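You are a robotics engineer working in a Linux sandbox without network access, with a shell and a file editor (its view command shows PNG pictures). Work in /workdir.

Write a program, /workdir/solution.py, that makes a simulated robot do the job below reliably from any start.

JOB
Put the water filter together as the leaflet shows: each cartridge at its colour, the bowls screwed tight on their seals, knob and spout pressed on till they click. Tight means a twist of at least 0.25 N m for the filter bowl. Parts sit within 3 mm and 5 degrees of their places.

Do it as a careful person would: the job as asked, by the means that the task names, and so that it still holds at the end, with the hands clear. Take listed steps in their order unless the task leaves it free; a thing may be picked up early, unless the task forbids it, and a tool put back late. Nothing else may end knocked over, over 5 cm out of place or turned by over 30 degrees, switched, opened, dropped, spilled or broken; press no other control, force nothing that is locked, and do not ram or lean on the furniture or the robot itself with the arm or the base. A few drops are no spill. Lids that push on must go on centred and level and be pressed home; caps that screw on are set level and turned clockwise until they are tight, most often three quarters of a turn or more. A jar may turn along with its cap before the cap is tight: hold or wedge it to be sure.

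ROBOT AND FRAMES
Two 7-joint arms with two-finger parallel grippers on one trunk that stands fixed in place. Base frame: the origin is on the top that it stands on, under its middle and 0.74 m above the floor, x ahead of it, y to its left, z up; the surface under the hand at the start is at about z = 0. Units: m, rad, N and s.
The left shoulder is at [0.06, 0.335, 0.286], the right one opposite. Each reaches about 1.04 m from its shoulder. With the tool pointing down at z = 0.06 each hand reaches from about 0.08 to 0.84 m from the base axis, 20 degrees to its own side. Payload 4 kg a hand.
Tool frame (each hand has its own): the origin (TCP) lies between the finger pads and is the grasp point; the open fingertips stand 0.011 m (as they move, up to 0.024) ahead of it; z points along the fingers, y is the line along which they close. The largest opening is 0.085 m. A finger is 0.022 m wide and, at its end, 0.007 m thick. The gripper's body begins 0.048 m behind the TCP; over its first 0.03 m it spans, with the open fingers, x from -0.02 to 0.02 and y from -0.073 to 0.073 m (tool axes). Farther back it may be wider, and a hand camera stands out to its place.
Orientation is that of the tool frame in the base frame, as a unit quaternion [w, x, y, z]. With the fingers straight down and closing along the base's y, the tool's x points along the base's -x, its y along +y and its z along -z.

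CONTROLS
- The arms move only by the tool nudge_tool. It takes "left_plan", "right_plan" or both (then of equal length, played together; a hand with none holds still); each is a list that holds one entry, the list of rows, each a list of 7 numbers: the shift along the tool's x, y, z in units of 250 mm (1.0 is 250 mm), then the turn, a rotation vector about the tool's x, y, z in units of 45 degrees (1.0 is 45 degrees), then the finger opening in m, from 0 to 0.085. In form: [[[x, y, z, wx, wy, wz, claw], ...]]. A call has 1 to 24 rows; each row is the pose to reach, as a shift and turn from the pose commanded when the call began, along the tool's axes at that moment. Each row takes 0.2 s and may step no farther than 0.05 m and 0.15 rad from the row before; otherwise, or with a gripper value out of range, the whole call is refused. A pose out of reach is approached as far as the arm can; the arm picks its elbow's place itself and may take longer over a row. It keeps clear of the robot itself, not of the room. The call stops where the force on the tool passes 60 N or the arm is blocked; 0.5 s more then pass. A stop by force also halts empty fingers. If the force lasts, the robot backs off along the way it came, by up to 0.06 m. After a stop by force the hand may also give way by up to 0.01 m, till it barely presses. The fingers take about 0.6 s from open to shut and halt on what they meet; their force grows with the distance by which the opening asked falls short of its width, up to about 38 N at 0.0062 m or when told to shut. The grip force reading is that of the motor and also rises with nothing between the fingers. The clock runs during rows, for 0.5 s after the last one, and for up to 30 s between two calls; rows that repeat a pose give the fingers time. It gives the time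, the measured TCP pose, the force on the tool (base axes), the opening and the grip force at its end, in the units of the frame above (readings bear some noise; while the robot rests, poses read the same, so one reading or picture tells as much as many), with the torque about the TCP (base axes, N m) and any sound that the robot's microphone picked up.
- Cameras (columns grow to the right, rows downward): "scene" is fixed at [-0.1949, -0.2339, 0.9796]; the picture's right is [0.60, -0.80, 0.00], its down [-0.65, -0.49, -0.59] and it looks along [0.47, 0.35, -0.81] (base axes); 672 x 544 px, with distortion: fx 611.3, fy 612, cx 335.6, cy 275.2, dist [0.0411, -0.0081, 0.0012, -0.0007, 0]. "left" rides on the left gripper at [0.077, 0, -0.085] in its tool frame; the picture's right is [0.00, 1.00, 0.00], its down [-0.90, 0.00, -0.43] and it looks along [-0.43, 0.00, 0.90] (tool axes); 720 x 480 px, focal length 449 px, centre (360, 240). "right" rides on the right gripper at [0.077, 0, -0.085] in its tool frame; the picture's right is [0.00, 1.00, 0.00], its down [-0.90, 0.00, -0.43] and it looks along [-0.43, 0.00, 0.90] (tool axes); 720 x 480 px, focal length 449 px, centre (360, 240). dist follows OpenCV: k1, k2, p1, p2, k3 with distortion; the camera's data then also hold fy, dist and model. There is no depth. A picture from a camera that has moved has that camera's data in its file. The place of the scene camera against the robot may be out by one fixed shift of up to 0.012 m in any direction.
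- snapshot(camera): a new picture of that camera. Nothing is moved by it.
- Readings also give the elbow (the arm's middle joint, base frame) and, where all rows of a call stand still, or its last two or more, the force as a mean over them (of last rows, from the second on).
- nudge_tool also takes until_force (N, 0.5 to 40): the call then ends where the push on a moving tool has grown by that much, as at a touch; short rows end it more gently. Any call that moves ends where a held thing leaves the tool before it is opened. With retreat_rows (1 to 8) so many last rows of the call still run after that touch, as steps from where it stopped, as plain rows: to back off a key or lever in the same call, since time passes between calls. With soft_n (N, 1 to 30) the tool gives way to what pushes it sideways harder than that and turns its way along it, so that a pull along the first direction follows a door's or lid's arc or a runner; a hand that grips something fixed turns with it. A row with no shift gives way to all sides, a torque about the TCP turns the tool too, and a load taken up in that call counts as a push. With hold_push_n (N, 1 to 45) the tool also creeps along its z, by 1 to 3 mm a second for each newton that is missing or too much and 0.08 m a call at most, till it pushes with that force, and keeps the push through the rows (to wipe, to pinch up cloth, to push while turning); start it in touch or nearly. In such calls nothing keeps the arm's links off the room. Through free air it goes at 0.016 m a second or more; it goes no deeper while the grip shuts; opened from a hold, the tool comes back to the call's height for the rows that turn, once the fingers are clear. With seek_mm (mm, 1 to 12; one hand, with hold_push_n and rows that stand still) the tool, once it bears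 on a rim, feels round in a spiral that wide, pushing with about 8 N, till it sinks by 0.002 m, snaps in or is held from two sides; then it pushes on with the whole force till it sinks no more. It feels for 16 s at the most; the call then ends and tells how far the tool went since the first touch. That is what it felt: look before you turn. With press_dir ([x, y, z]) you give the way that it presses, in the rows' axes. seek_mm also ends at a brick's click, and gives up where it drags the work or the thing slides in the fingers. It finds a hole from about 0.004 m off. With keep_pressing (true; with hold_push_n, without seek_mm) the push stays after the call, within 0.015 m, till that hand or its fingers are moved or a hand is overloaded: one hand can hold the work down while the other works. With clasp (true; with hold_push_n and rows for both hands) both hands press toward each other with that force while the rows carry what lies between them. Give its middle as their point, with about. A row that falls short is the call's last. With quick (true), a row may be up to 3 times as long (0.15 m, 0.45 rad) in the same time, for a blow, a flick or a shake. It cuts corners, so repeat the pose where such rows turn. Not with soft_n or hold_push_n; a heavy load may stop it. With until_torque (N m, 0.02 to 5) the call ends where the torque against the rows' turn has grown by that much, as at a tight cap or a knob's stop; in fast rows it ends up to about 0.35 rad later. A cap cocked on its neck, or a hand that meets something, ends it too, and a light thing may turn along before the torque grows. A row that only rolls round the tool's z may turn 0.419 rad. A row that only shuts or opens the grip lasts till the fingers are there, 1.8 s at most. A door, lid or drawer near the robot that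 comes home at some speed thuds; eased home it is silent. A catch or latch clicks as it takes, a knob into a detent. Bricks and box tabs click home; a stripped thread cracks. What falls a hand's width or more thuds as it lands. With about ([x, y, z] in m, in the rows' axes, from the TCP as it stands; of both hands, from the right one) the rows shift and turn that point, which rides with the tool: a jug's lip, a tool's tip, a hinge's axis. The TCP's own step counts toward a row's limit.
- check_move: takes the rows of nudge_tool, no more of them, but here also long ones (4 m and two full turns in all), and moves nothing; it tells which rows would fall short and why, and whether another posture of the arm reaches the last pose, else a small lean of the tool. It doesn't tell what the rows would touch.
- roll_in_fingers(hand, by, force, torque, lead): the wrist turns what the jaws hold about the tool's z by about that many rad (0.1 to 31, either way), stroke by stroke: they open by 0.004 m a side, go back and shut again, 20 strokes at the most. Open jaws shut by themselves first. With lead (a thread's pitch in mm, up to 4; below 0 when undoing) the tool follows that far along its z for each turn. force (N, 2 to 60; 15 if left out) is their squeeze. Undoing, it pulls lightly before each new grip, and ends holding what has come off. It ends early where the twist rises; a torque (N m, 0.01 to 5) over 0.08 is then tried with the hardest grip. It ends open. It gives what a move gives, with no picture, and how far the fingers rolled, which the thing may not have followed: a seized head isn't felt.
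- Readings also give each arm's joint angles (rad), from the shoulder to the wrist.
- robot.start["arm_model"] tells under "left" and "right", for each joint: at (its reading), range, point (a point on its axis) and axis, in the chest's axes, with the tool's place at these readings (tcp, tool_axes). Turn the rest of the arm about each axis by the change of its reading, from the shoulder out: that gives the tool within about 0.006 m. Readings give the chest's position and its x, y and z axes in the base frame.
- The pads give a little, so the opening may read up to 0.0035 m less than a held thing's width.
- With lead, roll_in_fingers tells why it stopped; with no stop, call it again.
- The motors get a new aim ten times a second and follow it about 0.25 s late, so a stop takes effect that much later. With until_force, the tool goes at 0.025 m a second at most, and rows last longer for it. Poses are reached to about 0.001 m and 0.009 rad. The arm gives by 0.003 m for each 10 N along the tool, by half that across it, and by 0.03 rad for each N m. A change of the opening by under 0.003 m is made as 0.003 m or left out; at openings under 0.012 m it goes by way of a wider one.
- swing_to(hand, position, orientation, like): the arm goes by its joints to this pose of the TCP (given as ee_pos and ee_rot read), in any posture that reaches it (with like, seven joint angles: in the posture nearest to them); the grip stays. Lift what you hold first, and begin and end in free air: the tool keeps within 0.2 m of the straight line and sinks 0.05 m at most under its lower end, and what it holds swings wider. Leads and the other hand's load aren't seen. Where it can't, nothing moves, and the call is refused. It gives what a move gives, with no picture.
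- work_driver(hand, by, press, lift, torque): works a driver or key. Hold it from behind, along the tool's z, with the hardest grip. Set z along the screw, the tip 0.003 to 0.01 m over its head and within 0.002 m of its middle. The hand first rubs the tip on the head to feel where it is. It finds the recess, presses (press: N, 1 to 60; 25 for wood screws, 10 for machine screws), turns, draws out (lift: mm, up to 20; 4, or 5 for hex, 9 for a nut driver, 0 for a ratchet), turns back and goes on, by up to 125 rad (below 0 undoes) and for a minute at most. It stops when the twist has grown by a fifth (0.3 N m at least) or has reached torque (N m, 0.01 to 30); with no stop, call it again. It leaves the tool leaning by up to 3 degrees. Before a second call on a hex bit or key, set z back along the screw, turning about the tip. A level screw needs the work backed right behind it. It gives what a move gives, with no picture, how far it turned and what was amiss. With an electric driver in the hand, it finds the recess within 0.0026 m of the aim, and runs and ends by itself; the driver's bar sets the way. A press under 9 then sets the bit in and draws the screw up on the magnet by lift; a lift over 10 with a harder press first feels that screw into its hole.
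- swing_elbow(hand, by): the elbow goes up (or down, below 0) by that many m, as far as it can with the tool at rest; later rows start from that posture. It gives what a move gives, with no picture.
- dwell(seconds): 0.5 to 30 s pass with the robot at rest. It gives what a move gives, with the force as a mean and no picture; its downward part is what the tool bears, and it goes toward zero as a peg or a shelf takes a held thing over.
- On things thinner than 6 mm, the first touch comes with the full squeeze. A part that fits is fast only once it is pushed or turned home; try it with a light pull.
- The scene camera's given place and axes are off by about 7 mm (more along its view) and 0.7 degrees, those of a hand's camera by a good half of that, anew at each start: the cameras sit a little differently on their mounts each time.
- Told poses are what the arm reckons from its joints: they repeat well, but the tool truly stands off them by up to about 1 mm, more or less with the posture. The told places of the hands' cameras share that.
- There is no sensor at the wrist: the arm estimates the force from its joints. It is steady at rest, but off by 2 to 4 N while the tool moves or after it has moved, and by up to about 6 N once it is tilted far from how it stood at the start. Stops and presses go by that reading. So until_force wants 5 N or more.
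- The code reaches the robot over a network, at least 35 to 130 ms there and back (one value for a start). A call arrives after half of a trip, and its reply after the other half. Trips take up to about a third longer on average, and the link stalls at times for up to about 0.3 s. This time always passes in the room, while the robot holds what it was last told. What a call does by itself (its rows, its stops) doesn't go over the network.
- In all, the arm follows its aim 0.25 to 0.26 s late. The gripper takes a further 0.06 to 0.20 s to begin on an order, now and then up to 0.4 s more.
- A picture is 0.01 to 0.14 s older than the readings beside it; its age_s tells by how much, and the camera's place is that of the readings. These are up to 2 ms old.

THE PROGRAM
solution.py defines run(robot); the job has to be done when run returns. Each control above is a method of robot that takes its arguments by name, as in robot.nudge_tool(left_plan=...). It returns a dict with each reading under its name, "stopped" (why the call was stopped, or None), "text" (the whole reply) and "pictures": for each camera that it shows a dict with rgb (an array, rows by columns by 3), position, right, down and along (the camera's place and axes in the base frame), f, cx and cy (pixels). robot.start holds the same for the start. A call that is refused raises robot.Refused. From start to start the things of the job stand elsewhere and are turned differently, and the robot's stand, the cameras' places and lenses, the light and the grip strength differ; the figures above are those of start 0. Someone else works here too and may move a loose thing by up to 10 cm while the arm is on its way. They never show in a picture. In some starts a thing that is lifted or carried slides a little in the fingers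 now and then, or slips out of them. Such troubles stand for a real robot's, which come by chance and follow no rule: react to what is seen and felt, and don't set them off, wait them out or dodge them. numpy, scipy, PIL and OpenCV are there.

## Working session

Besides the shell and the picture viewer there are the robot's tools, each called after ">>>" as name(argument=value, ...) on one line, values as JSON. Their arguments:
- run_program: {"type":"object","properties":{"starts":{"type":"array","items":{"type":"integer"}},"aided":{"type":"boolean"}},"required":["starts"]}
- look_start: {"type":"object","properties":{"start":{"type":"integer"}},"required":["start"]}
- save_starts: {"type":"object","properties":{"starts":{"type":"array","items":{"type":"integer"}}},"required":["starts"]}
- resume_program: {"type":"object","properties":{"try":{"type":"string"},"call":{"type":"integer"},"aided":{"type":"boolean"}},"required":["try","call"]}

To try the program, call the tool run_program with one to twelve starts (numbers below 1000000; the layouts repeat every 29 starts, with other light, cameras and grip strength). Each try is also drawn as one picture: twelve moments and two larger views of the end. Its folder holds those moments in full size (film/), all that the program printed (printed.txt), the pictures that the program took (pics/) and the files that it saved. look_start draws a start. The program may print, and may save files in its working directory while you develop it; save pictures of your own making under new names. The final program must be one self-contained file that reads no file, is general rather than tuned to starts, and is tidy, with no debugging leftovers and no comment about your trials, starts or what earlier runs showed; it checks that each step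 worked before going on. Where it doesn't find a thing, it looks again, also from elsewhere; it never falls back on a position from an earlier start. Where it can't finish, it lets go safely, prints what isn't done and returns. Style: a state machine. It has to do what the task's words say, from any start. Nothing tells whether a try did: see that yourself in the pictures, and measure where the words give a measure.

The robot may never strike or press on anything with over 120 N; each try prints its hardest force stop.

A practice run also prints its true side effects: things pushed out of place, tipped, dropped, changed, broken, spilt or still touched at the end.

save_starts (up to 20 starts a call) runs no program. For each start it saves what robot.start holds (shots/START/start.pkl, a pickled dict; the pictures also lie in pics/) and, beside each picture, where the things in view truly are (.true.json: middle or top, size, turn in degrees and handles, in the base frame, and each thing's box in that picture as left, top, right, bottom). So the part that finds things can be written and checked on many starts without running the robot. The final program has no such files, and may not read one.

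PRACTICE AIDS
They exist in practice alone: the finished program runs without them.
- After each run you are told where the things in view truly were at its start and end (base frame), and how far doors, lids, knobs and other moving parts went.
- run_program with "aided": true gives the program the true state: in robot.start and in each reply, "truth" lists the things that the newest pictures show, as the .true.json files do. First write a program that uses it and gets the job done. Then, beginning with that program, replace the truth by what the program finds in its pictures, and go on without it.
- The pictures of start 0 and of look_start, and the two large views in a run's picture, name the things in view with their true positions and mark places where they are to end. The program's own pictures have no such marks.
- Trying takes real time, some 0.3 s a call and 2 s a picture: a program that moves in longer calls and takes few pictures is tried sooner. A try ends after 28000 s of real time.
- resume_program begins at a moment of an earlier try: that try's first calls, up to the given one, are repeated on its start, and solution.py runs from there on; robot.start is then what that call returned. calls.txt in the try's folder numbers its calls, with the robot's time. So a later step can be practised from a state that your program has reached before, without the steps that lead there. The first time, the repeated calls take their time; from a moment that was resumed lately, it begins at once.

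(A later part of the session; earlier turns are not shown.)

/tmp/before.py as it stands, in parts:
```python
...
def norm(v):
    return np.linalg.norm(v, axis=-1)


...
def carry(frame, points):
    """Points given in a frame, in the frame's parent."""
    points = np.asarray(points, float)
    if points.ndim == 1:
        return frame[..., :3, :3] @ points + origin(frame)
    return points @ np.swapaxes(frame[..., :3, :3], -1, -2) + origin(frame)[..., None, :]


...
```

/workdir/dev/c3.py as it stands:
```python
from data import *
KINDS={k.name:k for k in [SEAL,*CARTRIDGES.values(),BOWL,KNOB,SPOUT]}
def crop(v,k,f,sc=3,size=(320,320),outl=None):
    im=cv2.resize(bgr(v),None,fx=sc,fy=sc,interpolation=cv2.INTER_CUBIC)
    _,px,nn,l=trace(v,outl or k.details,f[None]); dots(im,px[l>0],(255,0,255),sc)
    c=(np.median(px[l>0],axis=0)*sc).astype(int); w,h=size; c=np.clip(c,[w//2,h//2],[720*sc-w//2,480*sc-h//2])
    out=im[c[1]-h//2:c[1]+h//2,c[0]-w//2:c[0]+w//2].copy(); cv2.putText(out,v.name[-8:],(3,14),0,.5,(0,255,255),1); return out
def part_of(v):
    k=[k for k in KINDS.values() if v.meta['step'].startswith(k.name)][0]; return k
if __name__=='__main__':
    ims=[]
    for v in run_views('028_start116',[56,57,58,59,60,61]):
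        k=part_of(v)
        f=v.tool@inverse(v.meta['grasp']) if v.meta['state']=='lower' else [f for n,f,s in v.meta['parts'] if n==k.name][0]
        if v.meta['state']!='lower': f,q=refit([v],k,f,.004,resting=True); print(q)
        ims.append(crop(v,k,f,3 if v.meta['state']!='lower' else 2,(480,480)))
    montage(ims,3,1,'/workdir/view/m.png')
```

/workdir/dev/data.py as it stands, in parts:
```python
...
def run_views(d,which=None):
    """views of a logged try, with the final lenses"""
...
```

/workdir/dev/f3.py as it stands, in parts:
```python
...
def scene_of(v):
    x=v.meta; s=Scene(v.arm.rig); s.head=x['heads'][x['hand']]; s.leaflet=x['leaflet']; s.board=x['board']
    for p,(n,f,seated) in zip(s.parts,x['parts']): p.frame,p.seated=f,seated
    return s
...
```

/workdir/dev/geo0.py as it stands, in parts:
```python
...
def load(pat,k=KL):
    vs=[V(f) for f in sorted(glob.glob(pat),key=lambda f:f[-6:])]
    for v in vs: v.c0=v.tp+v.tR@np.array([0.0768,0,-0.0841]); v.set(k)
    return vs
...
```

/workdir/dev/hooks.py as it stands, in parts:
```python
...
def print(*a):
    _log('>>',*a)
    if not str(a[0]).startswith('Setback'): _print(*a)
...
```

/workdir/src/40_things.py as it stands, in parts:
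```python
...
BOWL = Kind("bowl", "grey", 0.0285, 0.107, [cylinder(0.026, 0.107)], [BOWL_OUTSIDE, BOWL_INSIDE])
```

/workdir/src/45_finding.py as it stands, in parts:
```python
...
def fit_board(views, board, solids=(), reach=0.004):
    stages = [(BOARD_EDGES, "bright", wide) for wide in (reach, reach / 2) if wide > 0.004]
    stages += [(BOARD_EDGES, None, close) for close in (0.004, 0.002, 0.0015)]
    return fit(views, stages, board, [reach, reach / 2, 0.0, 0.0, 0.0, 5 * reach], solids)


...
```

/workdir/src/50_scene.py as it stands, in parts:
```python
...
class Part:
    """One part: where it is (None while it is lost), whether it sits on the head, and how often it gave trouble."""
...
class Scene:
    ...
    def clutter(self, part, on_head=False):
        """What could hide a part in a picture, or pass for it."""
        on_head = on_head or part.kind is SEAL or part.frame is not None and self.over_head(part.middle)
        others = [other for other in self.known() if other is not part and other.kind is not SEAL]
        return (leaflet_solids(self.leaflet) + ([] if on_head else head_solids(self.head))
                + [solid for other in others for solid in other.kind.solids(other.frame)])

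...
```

View /workdir/view/m.png

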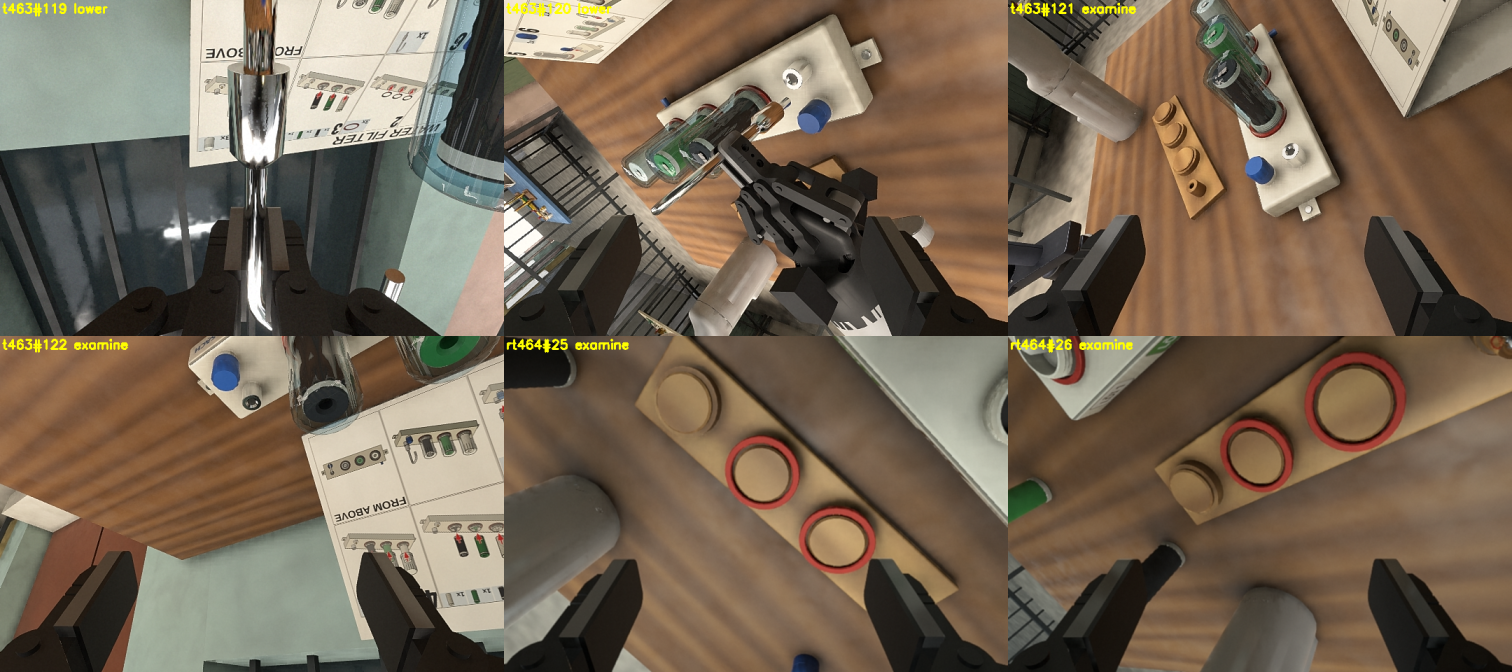

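```bash
cd /workdir/dev && cat > g3.py <<'E'
from f3 import *
M=pickle.load(open('../runs/061_start464/meta.pkl','rb'))
for i in range(17,45):
    x=M[i]; t=[t for t in x['truth'] if 'board' in t['name']]
    print(i,x['state'],t and (t[0]['centre'],t[0]['yaw']),(carry(x['board'],[0.032,0,0])*1000).round(1)[:2])
V=list(run_views('061_start464',[25,26])); s=scene_of(V[0]); cl=s.clutter(Part(BOWL))
for r in (0.004,0.016,0.03):
    b,q=fit_board(V,s.board,cl,r); print(r,q,carry(b,[0.032,0,0]))
E
python g3.py
```

```text
17 examine ([0.249, 0.208, 0.016], -87.0) [249.6 206.7]
18 examine ([0.249, 0.208, 0.016], -87.0) [249.6 206.7]
19 loosen ([0.249, 0.208, 0.016], -87.0) [250.3 206.4]
20 examine ([0.25, 0.208, 0.016], -87.0) [250.3 206.4]
21 examine ([0.25, 0.208, 0.016], -87.0) [250.3 206.4]
22 pick ([0.25, 0.208, 0.016], -87.0) [251.3 207.6]
23 lower ([0.248, 0.197, 0.016], -87.0) [251.3 207.6]
24 check ([0.248, 0.197, 0.016], -87.0) [251.3 207.6]
25 examine ([0.248, 0.197, 0.016], -87.0) [251.3 207.6]
26 examine ([0.248, 0.197, 0.016], -87.0) [251.3 207.6]
27 pick ([0.248, 0.197, 0.016], -87.0) [248.  207.4]
28 examine ([0.248, 0.197, 0.016], -87.0) [248.  207.4]
29 examine ([0.248, 0.197, 0.016], -87.0) [248.  207.4]
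30 pick ([0.248, 0.197, 0.016], -87.0) [248.5 207.4]
31 examine ([0.248, 0.197, 0.016], -87.0) [248.5 207.4]
32 examine ([0.248, 0.197, 0.016], -87.0) [248.5 207.4]
33 pick ([0.248, 0.197, 0.016], -87.0) [248.3 207.4]
34 examine ([0.248, 0.197, 0.016], -87.0) [248.3 207.4]
35 examine ([0.248, 0.197, 0.016], -87.0) [248.3 207.4]
36 pick ([0.248, 0.197, 0.016], -87.0) [248.2 206.7]
37 examine ([0.248, 0.197, 0.016], -87.0) [248.2 206.7]
38 examine ([0.248, 0.197, 0.016], -87.0) [248.2 206.7]
39 pick ([0.248, 0.197, 0.016], -87.0) [248.1 206.3]
40 lower ([0.247, 0.197, 0.016], -87.0) [248.1 206.3]
41 check ([0.247, 0.197, 0.016], -87.0) [248.1 206.3]
42 examine ([0.247, 0.197, 0.016], -87.0) [248.1 206.3]
43 examine ([0.247, 0.197, 0.016], -87.0) [248.1 206.3]
44 pick ([0.247, 0.197, 0.016], -87.0) [246.9 206.3]
0.004 0.826530612244898 [0.248003   0.20740866 0.        ]
0.016 0.968421052631579 [0.24854144 0.19709467 0.        ]
0.03 0.968421052631579 [0.24854208 0.1971046  0.        ]
```

```bash
cd /workdir/dev && cat > g4.py <<'E'
import glob,pickle,os,numpy as np
n=0
for d in sorted(glob.glob('/workdir/runs/0[3-9]*')):
    try: M=pickle.load(open(d+'/meta.pkl','rb'))
    except Exception: continue
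    if not any(x['truth'] for x in M): continue
    n+=1
    for name in ('board','leaflet'):
      last=None
      for i,x in enumerate(M):
        t=[t for t in x['truth'] if name in t['name']]
        if t:
            c=np.array(t[0]['centre'])
            if last is not None and np.linalg.norm(c-last[0])>0.006: print(d[-12:],name,i,x['state'],x['step'],((c-last[0])*1000).round(),t[0]['yaw']-last[1])
            last=c,t[0]['yaw']
print(n)
E
python g4.py
```

```text
030_start116 board 59 lower spout [ 38. -14.   0.] -4.0
030_start122 board 20 lower spout [204. -97.  58.] -24.0
030_start122 board 23 search spout [-160. -118.  -61.] 39.0
031_start147 board 91 lower spout [ 49. -22.   0.] 16.0
037_start199 board 45 search seal at the white neck [ 2. -6.  0.] 0.0
039_start217 board 35 lower spout [ 207. -123.   55.] -7.0
039_start217 board 37 lower spout [ 6. -3. -4.] 3.0
039_start217 board 39 lower spout [ 8. -8. -2.] -4.0
039_start217 board 41 lower spout [ -6. -10.   3.] -1.0
039_start217 board 44 search spout [ 24. -12. -55.] 29.0
039_start217 leaflet 35 lower spout [19. -2.  0.] 1.0
039_start217 leaflet 48 search spout [7. 2. 0.] 1.0
060_start457 board 39 lower seal at the black neck [ 1. -8.  0.] 0.0
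061_start464 board 23 lower seal at the white neck [ -2. -11.   0.] 0.0
061_start464 board 54 examine seal at the black neck [ 2. -7.  0.] 0.0
114
```

```bash
cd /workdir/dev && cat > g5.py <<'E'
from f3 import *
E=[]
for d in sorted(glob.glob('/workdir/runs/06[01]*')):
    d=d.split('/')[-1]
    V=list(run_views(d,lambda x:x['state']=='examine' and (x['step'].startswith('seal') or x['step']=='spout')))
    for a,b in zip(V,V[1:]):
        if b.index!=a.index+1 or a.arm is not b.arm: continue
        t=[t for t in b.truth if 'board' in t['name']]
        if not t: continue
        s=scene_of(b); cl=s.clutter(Part(BOWL)); r=[]
        for reach in (0.004,0.016):
            f,q=fit_board([a,b],s.board,cl,reach); r+=[q,1000*norm((carry(f,[0.032,0,0])-t[0]['centre'])[:2])]
        E.append(r)
        if max(r[1],r[3])>3.5 and max(r[0],r[2])>0.5: print(d,b.index,b.meta['step'][:5],np.round(r,2))
E=np.array(E); print(len(E),np.percentile(E,[5,50,95],axis=0).round(2))
E
timeout 560 python g5.py
```

```text
060_start447 16 seal  [0.97 1.26 0.91 4.89]
060_start447 19 seal  [0.9  0.32 0.85 7.29]
060_start448 18 seal  [0.88 0.31 0.84 6.  ]
060_start448 21 seal  [0.91 0.36 0.85 5.34]
060_start448 37 seal  [ 0.98  0.72  0.85 12.49]
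060_start449 72 spout [0.95 3.02 0.94 3.69]
060_start451 37 seal  [0.91 1.05 0.89 8.3 ]
060_start451 93 spout [0.89 4.18 0.89 4.18]
060_start453 16 seal  [ 0.97  0.8   0.87 10.59]
060_start453 32 seal  [0.98 3.46 0.98 3.5 ]
060_start454 19 seal  [ 0.9   0.2   0.79 10.18]
060_start456 21 seal  [0.88 0.24 0.83 4.86]
060_start456 34 seal  [0.94 0.24 0.87 8.53]
060_start457 18 seal  [0.96 1.51 0.9  6.7 ]
060_start457 21 seal  [0.9  0.79 0.8  5.39]
060_start457 34 seal  [ 0.95  1.22  0.87 13.62]
060_start457 37 seal  [0.92 0.81 0.79 7.82]
061_start459 36 seal  [0.95 0.36 0.85 7.71]
061_start459 39 seal  [0.95 0.98 0.76 5.42]
061_start460 19 seal  [0.88 0.81 0.83 5.91]
061_start460 33 seal  [0.9  1.84 0.78 5.64]
061_start461 16 seal  [0.9  1.3  0.86 8.24]
061_start463 19 seal  [0.89 1.   0.84 3.59]
061_start463 32 seal  [0.98 0.54 0.88 9.57]
061_start463 35 seal  [ 0.91  1.31  0.83 13.3 ]
061_start463 122 spout [0.91 4.87 0.91 4.88]
061_start464 26 seal  [ 0.83 10.41  0.97  0.55]
061_start464 29 seal  [ 0.79 10.45  0.99  1.1 ]
061_start464 32 seal  [ 0.77 10.42  0.93  1.14]
061_start464 35 seal  [0.83 9.69 0.92 1.02]
061_start464 38 seal  [0.87 9.31 0.96 0.59]
061_start464 43 seal  [0.9  9.26 0.96 0.41]
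061_start464 46 seal  [0.81 8.31 0.97 1.25]
061_start464 49 seal  [0.84 8.3  1.   1.31]
061_start464 52 seal  [0.82 6.49 0.98 0.39]
061_start464 55 seal  [ 0.85 13.6   0.93  1.57]
061_start465 24 seal  [0.57 3.87 0.58 3.91]
061_start467 18 seal  [ 0.76  0.83  0.7  12.23]
061_start467 21 seal  [0.92 0.7  0.75 5.87]
061_start468 35 seal  [0.97 0.76 0.85 8.87]
061_start470 35 seal  [0.97 1.   0.88 5.27]
061_start470 110 spout [0.91 4.62 0.96 4.75]
221 [[0.71 0.24 0.7  0.27]
 [0.93 1.   0.93 1.08]
 [1.   4.62 1.   7.82]]
```

```bash
cd /workdir && cat src/20_arm.py
```

```text
# ---------------------------------------------------------------- the arms

FULL_OPENING = 0.085
NO_LOAD = np.zeros((0, 4))
LINK_RADII = np.array([0.055] * 4 + [0.064] + [0.055] * 5)
WRIST_BACK = 0.3095
DETOURS = (0.0, 0.0, 0.15, 0.3, 0.3, 0.5, 0.5)
CAMERA_MOUNT = pose([0.0768, 0.0, -0.0845], lean(-math.asin(0.43)) @ spin(np.pi / 2))
MAST = [Rod([0, 0, 0], [0, 0, 0.05], 0.052), Block(pose(), [-0.12, -0.03, 0.0], [0.06, 0.03, 0.125]),
        Rod([0.0, 0, 0.11], [-0.15, 0, 0.7], 0.024), Block(pose(), [-0.19, -0.08, 0.68], [-0.03, 0.08, 0.93])]


def fingertip(opening):
    """How far the fingertips stand ahead of the TCP."""
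    side = max(opening / 2 - 0.0049, 0.0)
    return min(math.sqrt(0.0571 ** 2 - side ** 2) - 0.032, 0.024)


def hand_balls(opening):
    """Balls (x, y, z, radius) that fill the hand and the wrist; those of the fingertips come first."""
    tip, half = fingertip(opening), opening / 2
    pairs = [(x, half + 0.0035, tip - back, 0.0037) for x in (-0.008, 0.008) for back in (0.0037, 0.014)]
    pairs += [(x, half + 0.007, tip - 0.027, 0.007) for x in (-0.005, 0.005)]
    pairs += [(0.0, half + 0.013, tip - 0.045, 0.016), (0.0, 0.033 + opening / 4, -0.062, 0.021),
              (0.0, 0.018, -0.069, 0.021), (0.0, 0.04, -0.095, 0.024), (0.052, 0.022, -0.17, 0.03)]
    balls = [(x, sign * y, z, r) for x, y, z, r in pairs for sign in (-1, 1)]
    balls += [(0.085, 0.0, -0.1, 0.028), (0.0, 0.0, -0.115, 0.042)]
    balls += [(0.0, 0.0, -back, 0.048) for back in (0.155, 0.205, 0.255, WRIST_BACK)]
    return np.array(balls)


class Chain:
    """The kinematics of one arm, for many postures at once."""

    def __init__(self, model, chest):
        self.rest = np.array(model["at"])
        self.low, self.high = np.array(model["range"]).T
        self.points = carry(chest, model["point"])
        self.axes = unit(np.array(model["axis"]) @ chest[:3, :3].T)
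        self.tool = chest @ pose(model["tcp"], np.array(model["tool_axes"]).T)
        self.shoulder = np.append(self.points[0, :2], self.points[1, 2])
        self.cross = np.swapaxes(np.cross(self.axes[:, None], np.eye(3)), 1, 2)

    def forward(self, joints):
        """The tool's poses, and the joints' points and axes."""
        change = joints - self.rest
        sines, cosines = np.sin(change)[..., None, None], np.cos(change)[..., None, None]
        turns = np.eye(3) + sines * self.cross + (1 - cosines) * (self.cross @ self.cross)
        points, axes = np.empty((2, len(joints), 7, 3))
        rotation, shift = np.eye(3), np.zeros(3)
        for j in range(7):
            points[:, j], axes[:, j] = rotation @ self.points[j] + shift, rotation @ self.axes[j]
            rotation = rotation @ turns[:, j]
            shift = points[:, j] - rotation @ self.points[j]
        return pose(shift, rotation) @ self.tool, points, axes

    def step(self, joints, goals, damping, pull=None):
        """One least-motion step toward the goals, and the error before it."""
        tool, points, axes = self.forward(joints)
        twist = turn_vector(goals[:, :3, :3] @ np.swapaxes(tool[:, :3, :3], 1, 2))
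        error = np.concatenate([origin(goals) - origin(tool), 0.3 * twist], axis=1)
        moves = np.concatenate([np.cross(axes, origin(tool)[:, None] - points), 0.3 * axes], axis=2)
        free = np.zeros_like(joints) if pull is None else pull
        wanted = error - np.einsum("kj,kji->ki", free, moves)
        gram = np.swapaxes(moves, 1, 2) @ moves + damping ** 2 * np.eye(6)
        change = free + (moves @ np.linalg.solve(gram, wanted[..., None]))[..., 0]
        return joints + change / np.maximum(np.abs(change).max(axis=1, keepdims=True) / 0.5, 1.0), norm(error)

    def solve(self, goals):
        """Elbow-up postures for tool poses, and the room left to their joints (negative out of reach)."""
        wrist = origin(goals) - WRIST_BACK * axis(goals)
        joints = np.tile([0.0, 0.4, 0.0, 1.7, 0.0, 1.0, 0.0], (len(goals), 1))
        joints[:, 0] = heading(wrist - self.shoulder) * np.sign(self.axes[0, 2])
        for count in range(26):
            tool, _, axes = self.forward(joints)
            upright = turn(least_turn(axis(tool), axis(goals)))
            roll = turn_vector(goals[:, :3, :3] @ np.swapaxes(upright @ tool[:, :3, :3], 1, 2))
            sense = np.sum(axes[:, 6] * axis(tool), axis=1)
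            joints[:, 6] = wrap(joints[:, 6] + sense * np.sum(roll * axis(goals), axis=1))
            pull = -0.5 * joints * np.eye(7)[2] if count < 20 else None
            joints, error = self.step(joints, goals, 0.03 if count < 12 else 0.008, pull)
        return joints, np.where(error < 0.001, self.room(joints), -1.0)

    def follow(self, joints, paths):
        """The postures that the arm takes along paths (k, n, 4, 4), and how far it falls short."""
        joints = np.broadcast_to(joints, (len(paths), 7))
        postures, short = np.empty(paths.shape[:2] + (7,)), np.empty(paths.shape[:2])
        for i in range(paths.shape[1]):
            for _ in range(3):
                joints, short[:, i] = self.step(joints, paths[:, i], 0.004)
                if short[:, i].max() < 0.0015:
                    break
            postures[:, i] = joints
        return postures, short

    def room(self, joints):
        """How far, in rad, postures are from the nearest end of a joint or from a stretched arm."""
        ends = np.minimum(joints - self.low, self.high - joints).min(axis=-1)
        return np.minimum(ends, (joints[..., 3] - 0.15) / 2)

    def link_balls(self, joints):
        """The centres of balls that fill the upper arm and the forearm."""
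        points = self.forward(joints.reshape(-1, 7))[1]
        shares = np.linspace(0.25, 1.0, 5)[:, None]
        links = [points[:, a, None] + shares * (points[:, b, None] - points[:, a, None]) for a, b in ((1, 3), (3, 5))]
        return np.concatenate(links, axis=1).reshape(joints.shape[:-1] + (10, 3))

    def pedestal(self):
        return Rod(self.shoulder * [1, 1, 0], self.shoulder + 0.05 * UP, 0.052)

    def column(self):
        """The pedestal with the upper arm standing on it."""
        return Rod(self.shoulder * [1, 1, 0], self.shoulder + 0.48 * UP, 0.062)

    def solids(self, joints):
        tool, points, _ = (part[0] for part in self.forward(joints[None]))
        return [self.pedestal(), Rod(points[1], points[3] + 0.05 * unit(points[3] - points[1]), 0.058),
                Rod(points[3], points[5] + 0.04 * unit(points[5] - points[3]), 0.055),
                Rod(points[5], carry(tool, [0, 0, -0.15]), 0.05),
                Block(tool, [-0.04, -0.075, -0.2], [0.11, 0.075, 0.02])]

    def arcs(self, start, goal, long_roll, progress):
        """Poses from start to goal whose wrist circles the shoulder, rolling the short or the long way."""
        wrists = [origin(end) - WRIST_BACK * axis(end) - self.shoulder for end in (start, goal)]
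        bearings, radii = [heading(w) for w in wrists], [norm(w[:2]) for w in wrists]
        first, last = (spin(-bearing) @ end[:3, :3] for bearing, end in zip(bearings, (start, goal)))
        swing = least_turn(first[:, 2], last[:, 2])
        roll = turn_vector((turn(swing) @ first).T @ last)[2]
        roll -= long_roll * math.copysign(2 * np.pi, roll)
        bearing = bearings[0] + progress * wrap(bearings[1] - bearings[0])
        axes = spin(bearing) @ turn(np.multiply.outer(progress, swing)) @ first @ spin(progress * roll)
        radius = radii[0] + progress * (radii[1] - radii[0])
        places = self.shoulder + radius[..., None] * axis(spin(bearing), 0) + WRIST_BACK * axis(axes)
        places[..., 2] = start[2, 3] + progress * (goal[2, 3] - start[2, 3])
        return pose(places, axes)


class Arm:
    """One arm of the robot: its readings and its moves."""

    def __init__(self, rig, name):
        start = rig.reading
        self.rig, self.name = rig, name
        self.chain = Chain(start["arm_model"][name], pose(start["chest position"], np.array(start["chest axes"]).T))
        self.opening = FULL_OPENING
        self.load = NO_LOAD
        self.lens = pose()
        self.parked = False

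    def read(self, quantity):
        return np.array(self.rig.reading[f"{self.name}_{quantity}"], float)

    @property
    def tool(self):
        return pose(self.read("ee_pos"), Rotation.from_quat(np.roll(self.read("ee_rot"), -1)).as_matrix())

    @property
    def joints(self):
        return self.read("joint angles")

    @property
    def width(self):
        return float(self.read("grip_width"))

    @property
    def other(self):
        return self.rig.arms[HANDS[1 - HANDS.index(self.name)]]

    def rows(self, poses):
        relative = inverse(self.tool) @ poses
        twists = turn_vector(relative[:, :3, :3])
        for i in range(1, len(twists)):
            around = twists[i] - 2 * np.pi * unit(twists[i])
            if norm(around - twists[i - 1]) < norm(twists[i] - twists[i - 1]):
                twists[i] = around
        table = np.column_stack([origin(relative) / 0.25, twists / (np.pi / 4), np.full(len(poses), self.opening)])
        return {f"{self.name}_plan": [table.tolist()]}

    def command(self, control, **arguments):
        try:
            reply = getattr(self.rig.robot, control)(**arguments)
        except self.rig.robot.Refused as refusal:
            raise Refusal(f"{control} was refused: {refusal}") from None
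        if "left_ee_pos" in reply:
            self.rig.reading = reply
        self.rig.clicks += any(sound in str(reply.get("heard")) for sound in ("snap", "click"))
        if len(self.load) and "left the tool" in str(reply.get("stopped")):
            self.load = NO_LOAD
            raise Slip(f"the part slipped out of the {self.name} hand")
        return reply

    def snapshot(self):
        return View(self.command("snapshot", camera=self.name)["pictures"][self.name], self)

    def nudge(self, poses, **options):
        return self.command("nudge_tool", **self.rows(poses), **options)

    def grip(self, opening):
        self.opening = float(np.clip(opening, 0.0, FULL_OPENING))
        self.nudge(self.tool[None])

    def push(self, force, **options):
        """Creeps straight down until it pushes with that force."""
        self.nudge(np.tile(self.tool, (5, 1, 1)), hold_push_n=force, press_dir=(-self.tool[2, :3]).tolist(), **options)

    def play(self, path, step=0.045, twist=0.135, **options):
        """Goes along a path in even rows; returns the reply of the last call."""
        path = np.concatenate([self.tool[None], path])
        lengths, angles = apart(path[:-1], path[1:])
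        clock = np.append(0.0, np.cumsum(np.maximum(np.maximum(lengths / step, angles / twist), 1e-6)))
        count = math.ceil(clock[-1])
        where = np.interp(np.arange(1, count + 1) * clock[-1] / count, clock, np.arange(len(path)))
        index = np.minimum(where.astype(int), len(path) - 2)
        poses = between(path[index], path[index + 1], where - index)
        for chunk in np.array_split(poses, math.ceil(count / 22)):
            reply = self.nudge(chunk, **options)
            if reply["stopped"] or "out of reach" in reply["text"]:
                break
        return reply

    def slide(self, goal, step=0.03, **options):
        return self.play(goal[None], step, 0.1, **options)

    def glide(self, goal):
        """Goes straight to a pose in free air, unless it is there."""
        distance, angle = apart(self.tool, goal)
        if distance > 0.003 or angle > 0.015:
            self.arrive(self.slide(goal, 0.04), goal, 0.012)

    def settle(self, goal):
        """Goes straight to a pose and takes up what is left over."""
        for _ in range(3):
            self.arrive(self.slide(goal), goal, 0.012)
            distance, angle = apart(self.tool, goal)
            if distance < 0.0006 and angle < 0.006:
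                break

    def feel(self, goal, force=6):
        """Goes slowly toward a pose until it touches something; returns how far short of the pose it ends."""
        reply = self.slide(goal, 0.004, until_force=force)
        if not reply["stopped"]:
            self.arrive(reply, goal)
        return float(apart(self.tool, goal)[0])

    def arrive(self, reply, goal, slack=0.006):
        if reply["stopped"]:
            raise Setback(f"the {self.name} hand was stopped: {reply['stopped']}")
        distance, angle = apart(self.tool, goal)
        if distance > slack or angle > 0.03 + 3 * slack:
            raise Setback(f"the {self.name} hand fell short by {distance:.3f} m and {angle:.2f} rad")

    def neighbours(self):
        """The mast, and the room that the other arm takes when it is parked."""
        other = self.other
        return MAST + (other.chain.solids(other.joints) if other.parked else [other.chain.column()])

    def hand_gap(self, tools, solids, opening=None, load=None):
        """The gap that the hand and its load keep to the solids and to the rest of the robot."""
        balls = np.vstack([hand_balls(self.opening if opening is None else opening),
                           self.load if load is None else load])
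        return clearance(carry(tools, balls[:, :3]), balls[:, 3], solids + self.neighbours() + [self.chain.pedestal()])

    def link_gap(self, postures, solids):
        return clearance(self.chain.link_balls(postures), LINK_RADII, solids + self.neighbours())

    def passable(self, path):
        """Whether the robot itself expects to get along the path."""
        picks = np.unique(np.linspace(0, len(path) - 1, 22).round().astype(int))
        return "fall short" not in self.command("check_move", **self.rows(path[picks]))["text"]

    def feasible(self, joints, paths, solids):
        """The postures along paths (k, n, 4, 4) from a posture, and which of them the arm can take."""
        postures, short = self.chain.follow(joints, paths)
        good = (short < 0.002) & (self.chain.room(postures) > min(0.04, np.min(self.chain.room(joints)) - 0.02))
        good &= self.link_gap(postures, solids) > min(0.005, np.min(self.link_gap(joints, solids)) - 0.002)
        good[:, 1:] &= np.abs(np.diff(postures, axis=1)).max(axis=2) < 0.6
        return postures, good

    def routes(self, start, joints, goal, solids):
        """Yields clear paths of the tool from start to goal with their last postures, the lowest first."""
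        clock = np.linspace(0.0, 1.0, 36)
        hump = np.clip(np.minimum(clock, 1 - clock) / 0.2, 0.0, 1.0)
        progress = np.array([np.clip((clock - a) / (1 - a - b), 0.0, 1.0)
                             for a, b in ((0, 0), (0.2, 0), (0, 0.2), (0.2, 0.2))])
        flat = np.concatenate([self.chain.arcs(start, goal, long_roll, progress) for long_roll in (0, 1)])
        ends = self.hand_gap(np.stack([start, goal]), solids) - 0.002
        away = [norm(origin(flat) - origin(end)) for end in (start, goal)]
        for climb in (0.0, 0.03, 0.06, 0.1, 0.15, 0.21, 0.28, 0.36):
            rise = hump * np.maximum(min(start[2, 3], goal[2, 3]) + climb - flat[..., 2, 3], 0.0)
            if climb and not rise.any():
                continue
            paths = raised(flat, rise)
            needed = np.minimum(0.022, np.minimum(*(end + 0.15 * np.maximum(far, rise - 0.08)
                                                    for end, far in zip(ends, away))))
            paths = paths[(self.hand_gap(paths, solids) >= needed).all(axis=1)]
            if len(paths):
                postures, good = self.feasible(joints, paths, solids)
                effort = np.abs(np.diff(postures, axis=1)).sum(axis=(1, 2))
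                for k in sorted(np.flatnonzero(good.all(axis=1)), key=lambda k: effort[k])[:2]:
                    yield paths[k], postures[k, -1]

    def exits(self, tool, joints, solids):
        """Straight ways from a pose out into free air: the poses and postures at their ends, and their costs."""
        inward = unit((self.chain.shoulder - origin(tool)) * [1, 1, 0])
        ways = unit([UP, -axis(tool), UP - 0.9 * axis(tool), UP + inward, UP - inward])
        lengths = np.array([0.0, 0.02, 0.04, 0.07, 0.1, 0.14, 0.18, 0.23, 0.28])
        tools = shifted(tool, ways[:, None] * lengths[:, None])
        postures, good = self.feasible(joints, tools, solids)
        gaps = self.hand_gap(tools, solids)
        good = np.logical_and.accumulate(good & (gaps > min(gaps[0, 0], 0.01) - 0.002), axis=1) & (gaps > 0.03)
        good[1:, 0] = False
        return tools[good], postures[good], (lengths + 0.05 * np.arange(len(ways))[:, None])[good]

    def swing_way(self, start, joints, goal, solids, detours=DETOURS):
        """A clear swing of the joints: the pose at which it begins, its postures and the pose at its end; or None."""
        upright, room = self.chain.solve(goal[None])
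        outs, firsts, out_costs = self.exits(start, joints, solids)
        ins, lasts, in_costs = self.exits(goal, upright[0], solids)
        pairs, chance = np.argsort(out_costs[:, None] + in_costs, axis=None), np.random.default_rng(0)
        for number, detour in enumerate(detours if room[0] > 0 and len(pairs) else ()):
            i, j = divmod(pairs[np.sort(chance.integers(len(pairs), size=30))] if number else pairs[:20], len(ins))
            vias = (firsts[i] + lasts[j]) / 2 + detour * chance.normal(size=(len(i), 7))
            postures = np.hstack([np.linspace(a, b, 16, axis=1) for a, b in ((firsts[i], vias), (vias, lasts[j]))])
            tools = self.chain.forward(postures.reshape(-1, 7))[0].reshape(len(i), -1, 4, 4)
            clear = (self.hand_gap(tools, solids) > 0.028) & (self.link_gap(postures, solids) > 0.012)
            for k in np.flatnonzero(clear.all(axis=1) & (self.chain.room(vias) > 0.05)):
                return outs[i[k]], [vias[k], lasts[j[k]]][not detour:], ins[j[k]]
        return None

    def has_way(self, start, goal, solids):
        """Whether the arm, standing upright at start, would get to the goal."""
        joints = self.chain.solve(start[None])[0][0]
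        return bool(self.swing_way(start, joints, goal, solids) or next(self.routes(start, joints, goal, solids), None))

    def swing(self, posture):
        """Goes by the joints, in legs short enough to keep to the even way between the two postures."""
        legs = np.linspace(self.joints, posture, math.ceil(np.abs(posture - self.joints)[:6].max()) + 1)[1:]
        for joints, tool in zip(legs, self.chain.forward(legs)[0]):
            turning = np.roll(Rotation.from_matrix(tool[:3, :3]).as_quat(), 1)
            self.arrive(self.command("swing_to", hand=self.name, position=origin(tool).tolist(),
                                     orientation=turning.tolist(), like=joints.tolist()), tool, 0.02)

    def travel(self, goal, solids, detours=DETOURS):
        """Takes the hand to a pose through free air; False if there is no way.

        Along a path of the tool the arm drifts from its upright posture; where it would go too far, it swings instead.
        If the robot refuses a swing, one with a wider detour is tried.
        """
        things, solids = solids, solids + self.other.chain.solids(self.other.joints)
        routes = list(itertools.islice(self.routes(self.tool, self.joints, goal, solids), 2))
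        upright, room = (item[0] for item in self.chain.solve(goal[None]))
        for strict in (True, False):
            for path, posture in routes:
                drifted = abs(posture[2]) > 0.7 or abs(posture[4] - upright[4]) > 1.3
                cramped = self.chain.room(posture) < min(room, 0.3) - 0.08
                if not (strict and (drifted or cramped)) and self.passable(path):
                    self.parked = False
                    self.arrive(self.play(path), goal, 0.04)
                    self.glide(goal)
                    return True
            if strict and (way := self.swing_way(self.tool, self.joints, goal, solids, detours)):
                self.parked = False
                self.glide(way[0])
                try:
                    for posture in way[1]:
                        self.swing(posture)
                except Refusal:
                    return self.travel(goal, things, detours[3:])
                self.glide(way[2])
                self.glide(goal)
                return True
        return False

    def strain(self, tools, solids, opening, load=NO_LOAD, margin=0.002):
        """The cost of holding each row of poses (k, n, 4, 4), endless where it can't be, and the first postures."""
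        cost, postures = np.full(len(tools), np.inf), np.zeros((len(tools), 7))
        wrists = norm(origin(tools) - WRIST_BACK * axis(tools) - self.chain.shoulder)
        able = np.flatnonzero(((wrists > 0.24) & (wrists < 0.74)).all(axis=1))
        gap = self.hand_gap(tools[able], solids, opening, load).min(axis=1)
        able, gap = able[gap > margin], gap[gap > margin]
        if len(able):
            joints, room = self.chain.solve(tools[able, 0])
            rest, short = self.chain.follow(joints, tools[able])
            room = np.minimum(room, np.where(short.max(axis=1) < 0.002, self.chain.room(rest).min(axis=1), -1.0))
            links = self.link_gap(rest, solids).min(axis=1)
            price = 3 * ramp(gap, 0.016, 0.0) + 2 * ramp(room, 0.35, 0.0) + ramp(links, 0.04, 0.0)
            price += self.rig.whim * self.rig.chance.random(len(able))
            cost[able], postures[able] = np.where((room > 0.045) & (links > 0.008), price, np.inf), joints
        return cost, postures


class Rig:
    """The robot with its latest reading. Whim blurs the costs of poses, so that a second try goes another way."""

    def __init__(self, robot):
        self.robot, self.reading, self.clicks = robot, robot.start, 0
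        self.whim, self.chance = 0.0, np.random.default_rng(0)
        self.arms = {name: Arm(self, name) for name in HANDS}
```

```bash
cd /workdir && cat dev/mc.py dev/fake.py | cut -c1-220
```

```text
# how often has a dropped part no plan?
from sim import *
def dropped_world(n,name,rng):
    W=world(n); k=Kin(n); j=Job(k); S=j.scene; S.head,S.leaflet,S.board=W['head'],W['leaflet'],W['board']
    for p,(q,f) in zip(S.parts,W['parts']): p.frame=f
    cols=dict(zip(('white','green','black'),NECKS)); necks=sorted(cols,key=lambda c:-norm(carry(S.head,cols[c])))
    steps=[Step(kind.name,kind,cols[c]) for kinds in([SEAL]*3,[CARTRIDGES[c] for c in necks],[BOWL]*3) for kind,c in zip(kinds,necks)]+[Step('knob',KNOB,STEM),Step('spout',SPOUT,SOCKET)]
    i=rng.choice([i for i,s in enumerate(steps) if name in s.name])
    for s in steps[:i+1]:
        place=carry(S.head,s.place); s.part=min((p for p in S.parts if p.kind is s.kind and not p.seated),key=lambda p:norm(p.middle-place))
        if s is not steps[i]: s.part.seated=True; s.part.frame=S.head@pose(s.place+HANDLING[s.kind].home*UP)
    j.step=s; p=s.part; kind=p.kind; B=kind.balls()
    if kind is not SEAL: B=np.array([[*x,r] for a,b,r in kind.rods for x in np.linspace(a+.5*r*unit(b-a),b-.5*r*unit(b-a),9)])
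    obst=[x for x in S.solids(p)[1:]]+MAST+[a.chain.pedestal() for a in j.arms]
    gap=lambda f:clearance(carry(f,B[:,:3]),B[:,3],obst)
    for _ in range(300):
        c=p.middle*[1,1,0]; c=c+rng.uniform(0,.5)*(place-c)*[1,1,0]+rng.normal(size=3)*[.04,.04,0]
        rest=kind.rests[0] if kind is SEAL else kind.rests[rng.integers(1,len(kind.rests))]
        f=pose(c,spin(rng.uniform(0,7)))@rest
        if gap(f)>0: break
    else: return None
    d=unit(np.cross(axis(f),UP))*rng.choice([-1,1]) if kind not in(SEAL,SPOUT) else axis(spin(rng.uniform(0,7)),0)
    touch=False
    for _ in range(int(rng.uniform(0,.15 if kind not in(SEAL,SPOUT) else .05)/.002)):
        if gap(shifted(f,.002*d))<0: touch=True; break
        f=shifted(f,.002*d)
    if carry(f,kind.middle)[0]<-.05: return None
    p.frame=f; return j,touch
def chain(j):
    notes=[]
    for t in range(5):
        j.rig.whim=min(.5*max(t-1,0),2)
        try: j.plan()
        except Setback: return notes+['FAIL']
        if j.on_head(j.move.target): return notes
        notes.append('st'); j.step.part.frame=j.move.target
    return notes+['LOOP']
if __name__=='__main__':
  for name in sys.argv[1].split(','):
    bad=[]; N=0; st=0; t0=time.time()
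    for seed in range(int(sys.argv[2])):
        r=dropped_world(seed%29,name,np.random.default_rng(seed))
        if r is None: continue
        j,touch=r; f=j.step.part.frame; u=carry(inverse(j.scene.head),j.step.part.middle); c=chain(j); N+=1; st+=len(c)
        if c and c[-1]!='st': bad.append('%d%s(%d,%d)%s'%(seed,'t'*touch,*(1000*u[:2]),''.join(x[0] for x in c)))
    print(name,'%d/%d'%(len(bad),N),'stagings',st,'%.0fs'%(time.time()-t0),' '.join(bad),flush=True)
import pickle,sys,glob,time
def lib(parts=None):
    ns={'__name__':'lib'}
    import types
    m=types.ModuleType('lib'); sys.modules['lib']=m
    for f in sorted(glob.glob('/workdir/src/[0-9]*.py')):
        exec(compile(open(f).read(),f,'exec'),m.__dict__)
    return m
class Fake:
    class Refused(Exception): pass
    def __init__(s,i): s.start=pickle.load(open(f'/workdir/shots/{i}/start.pkl','rb'))
```

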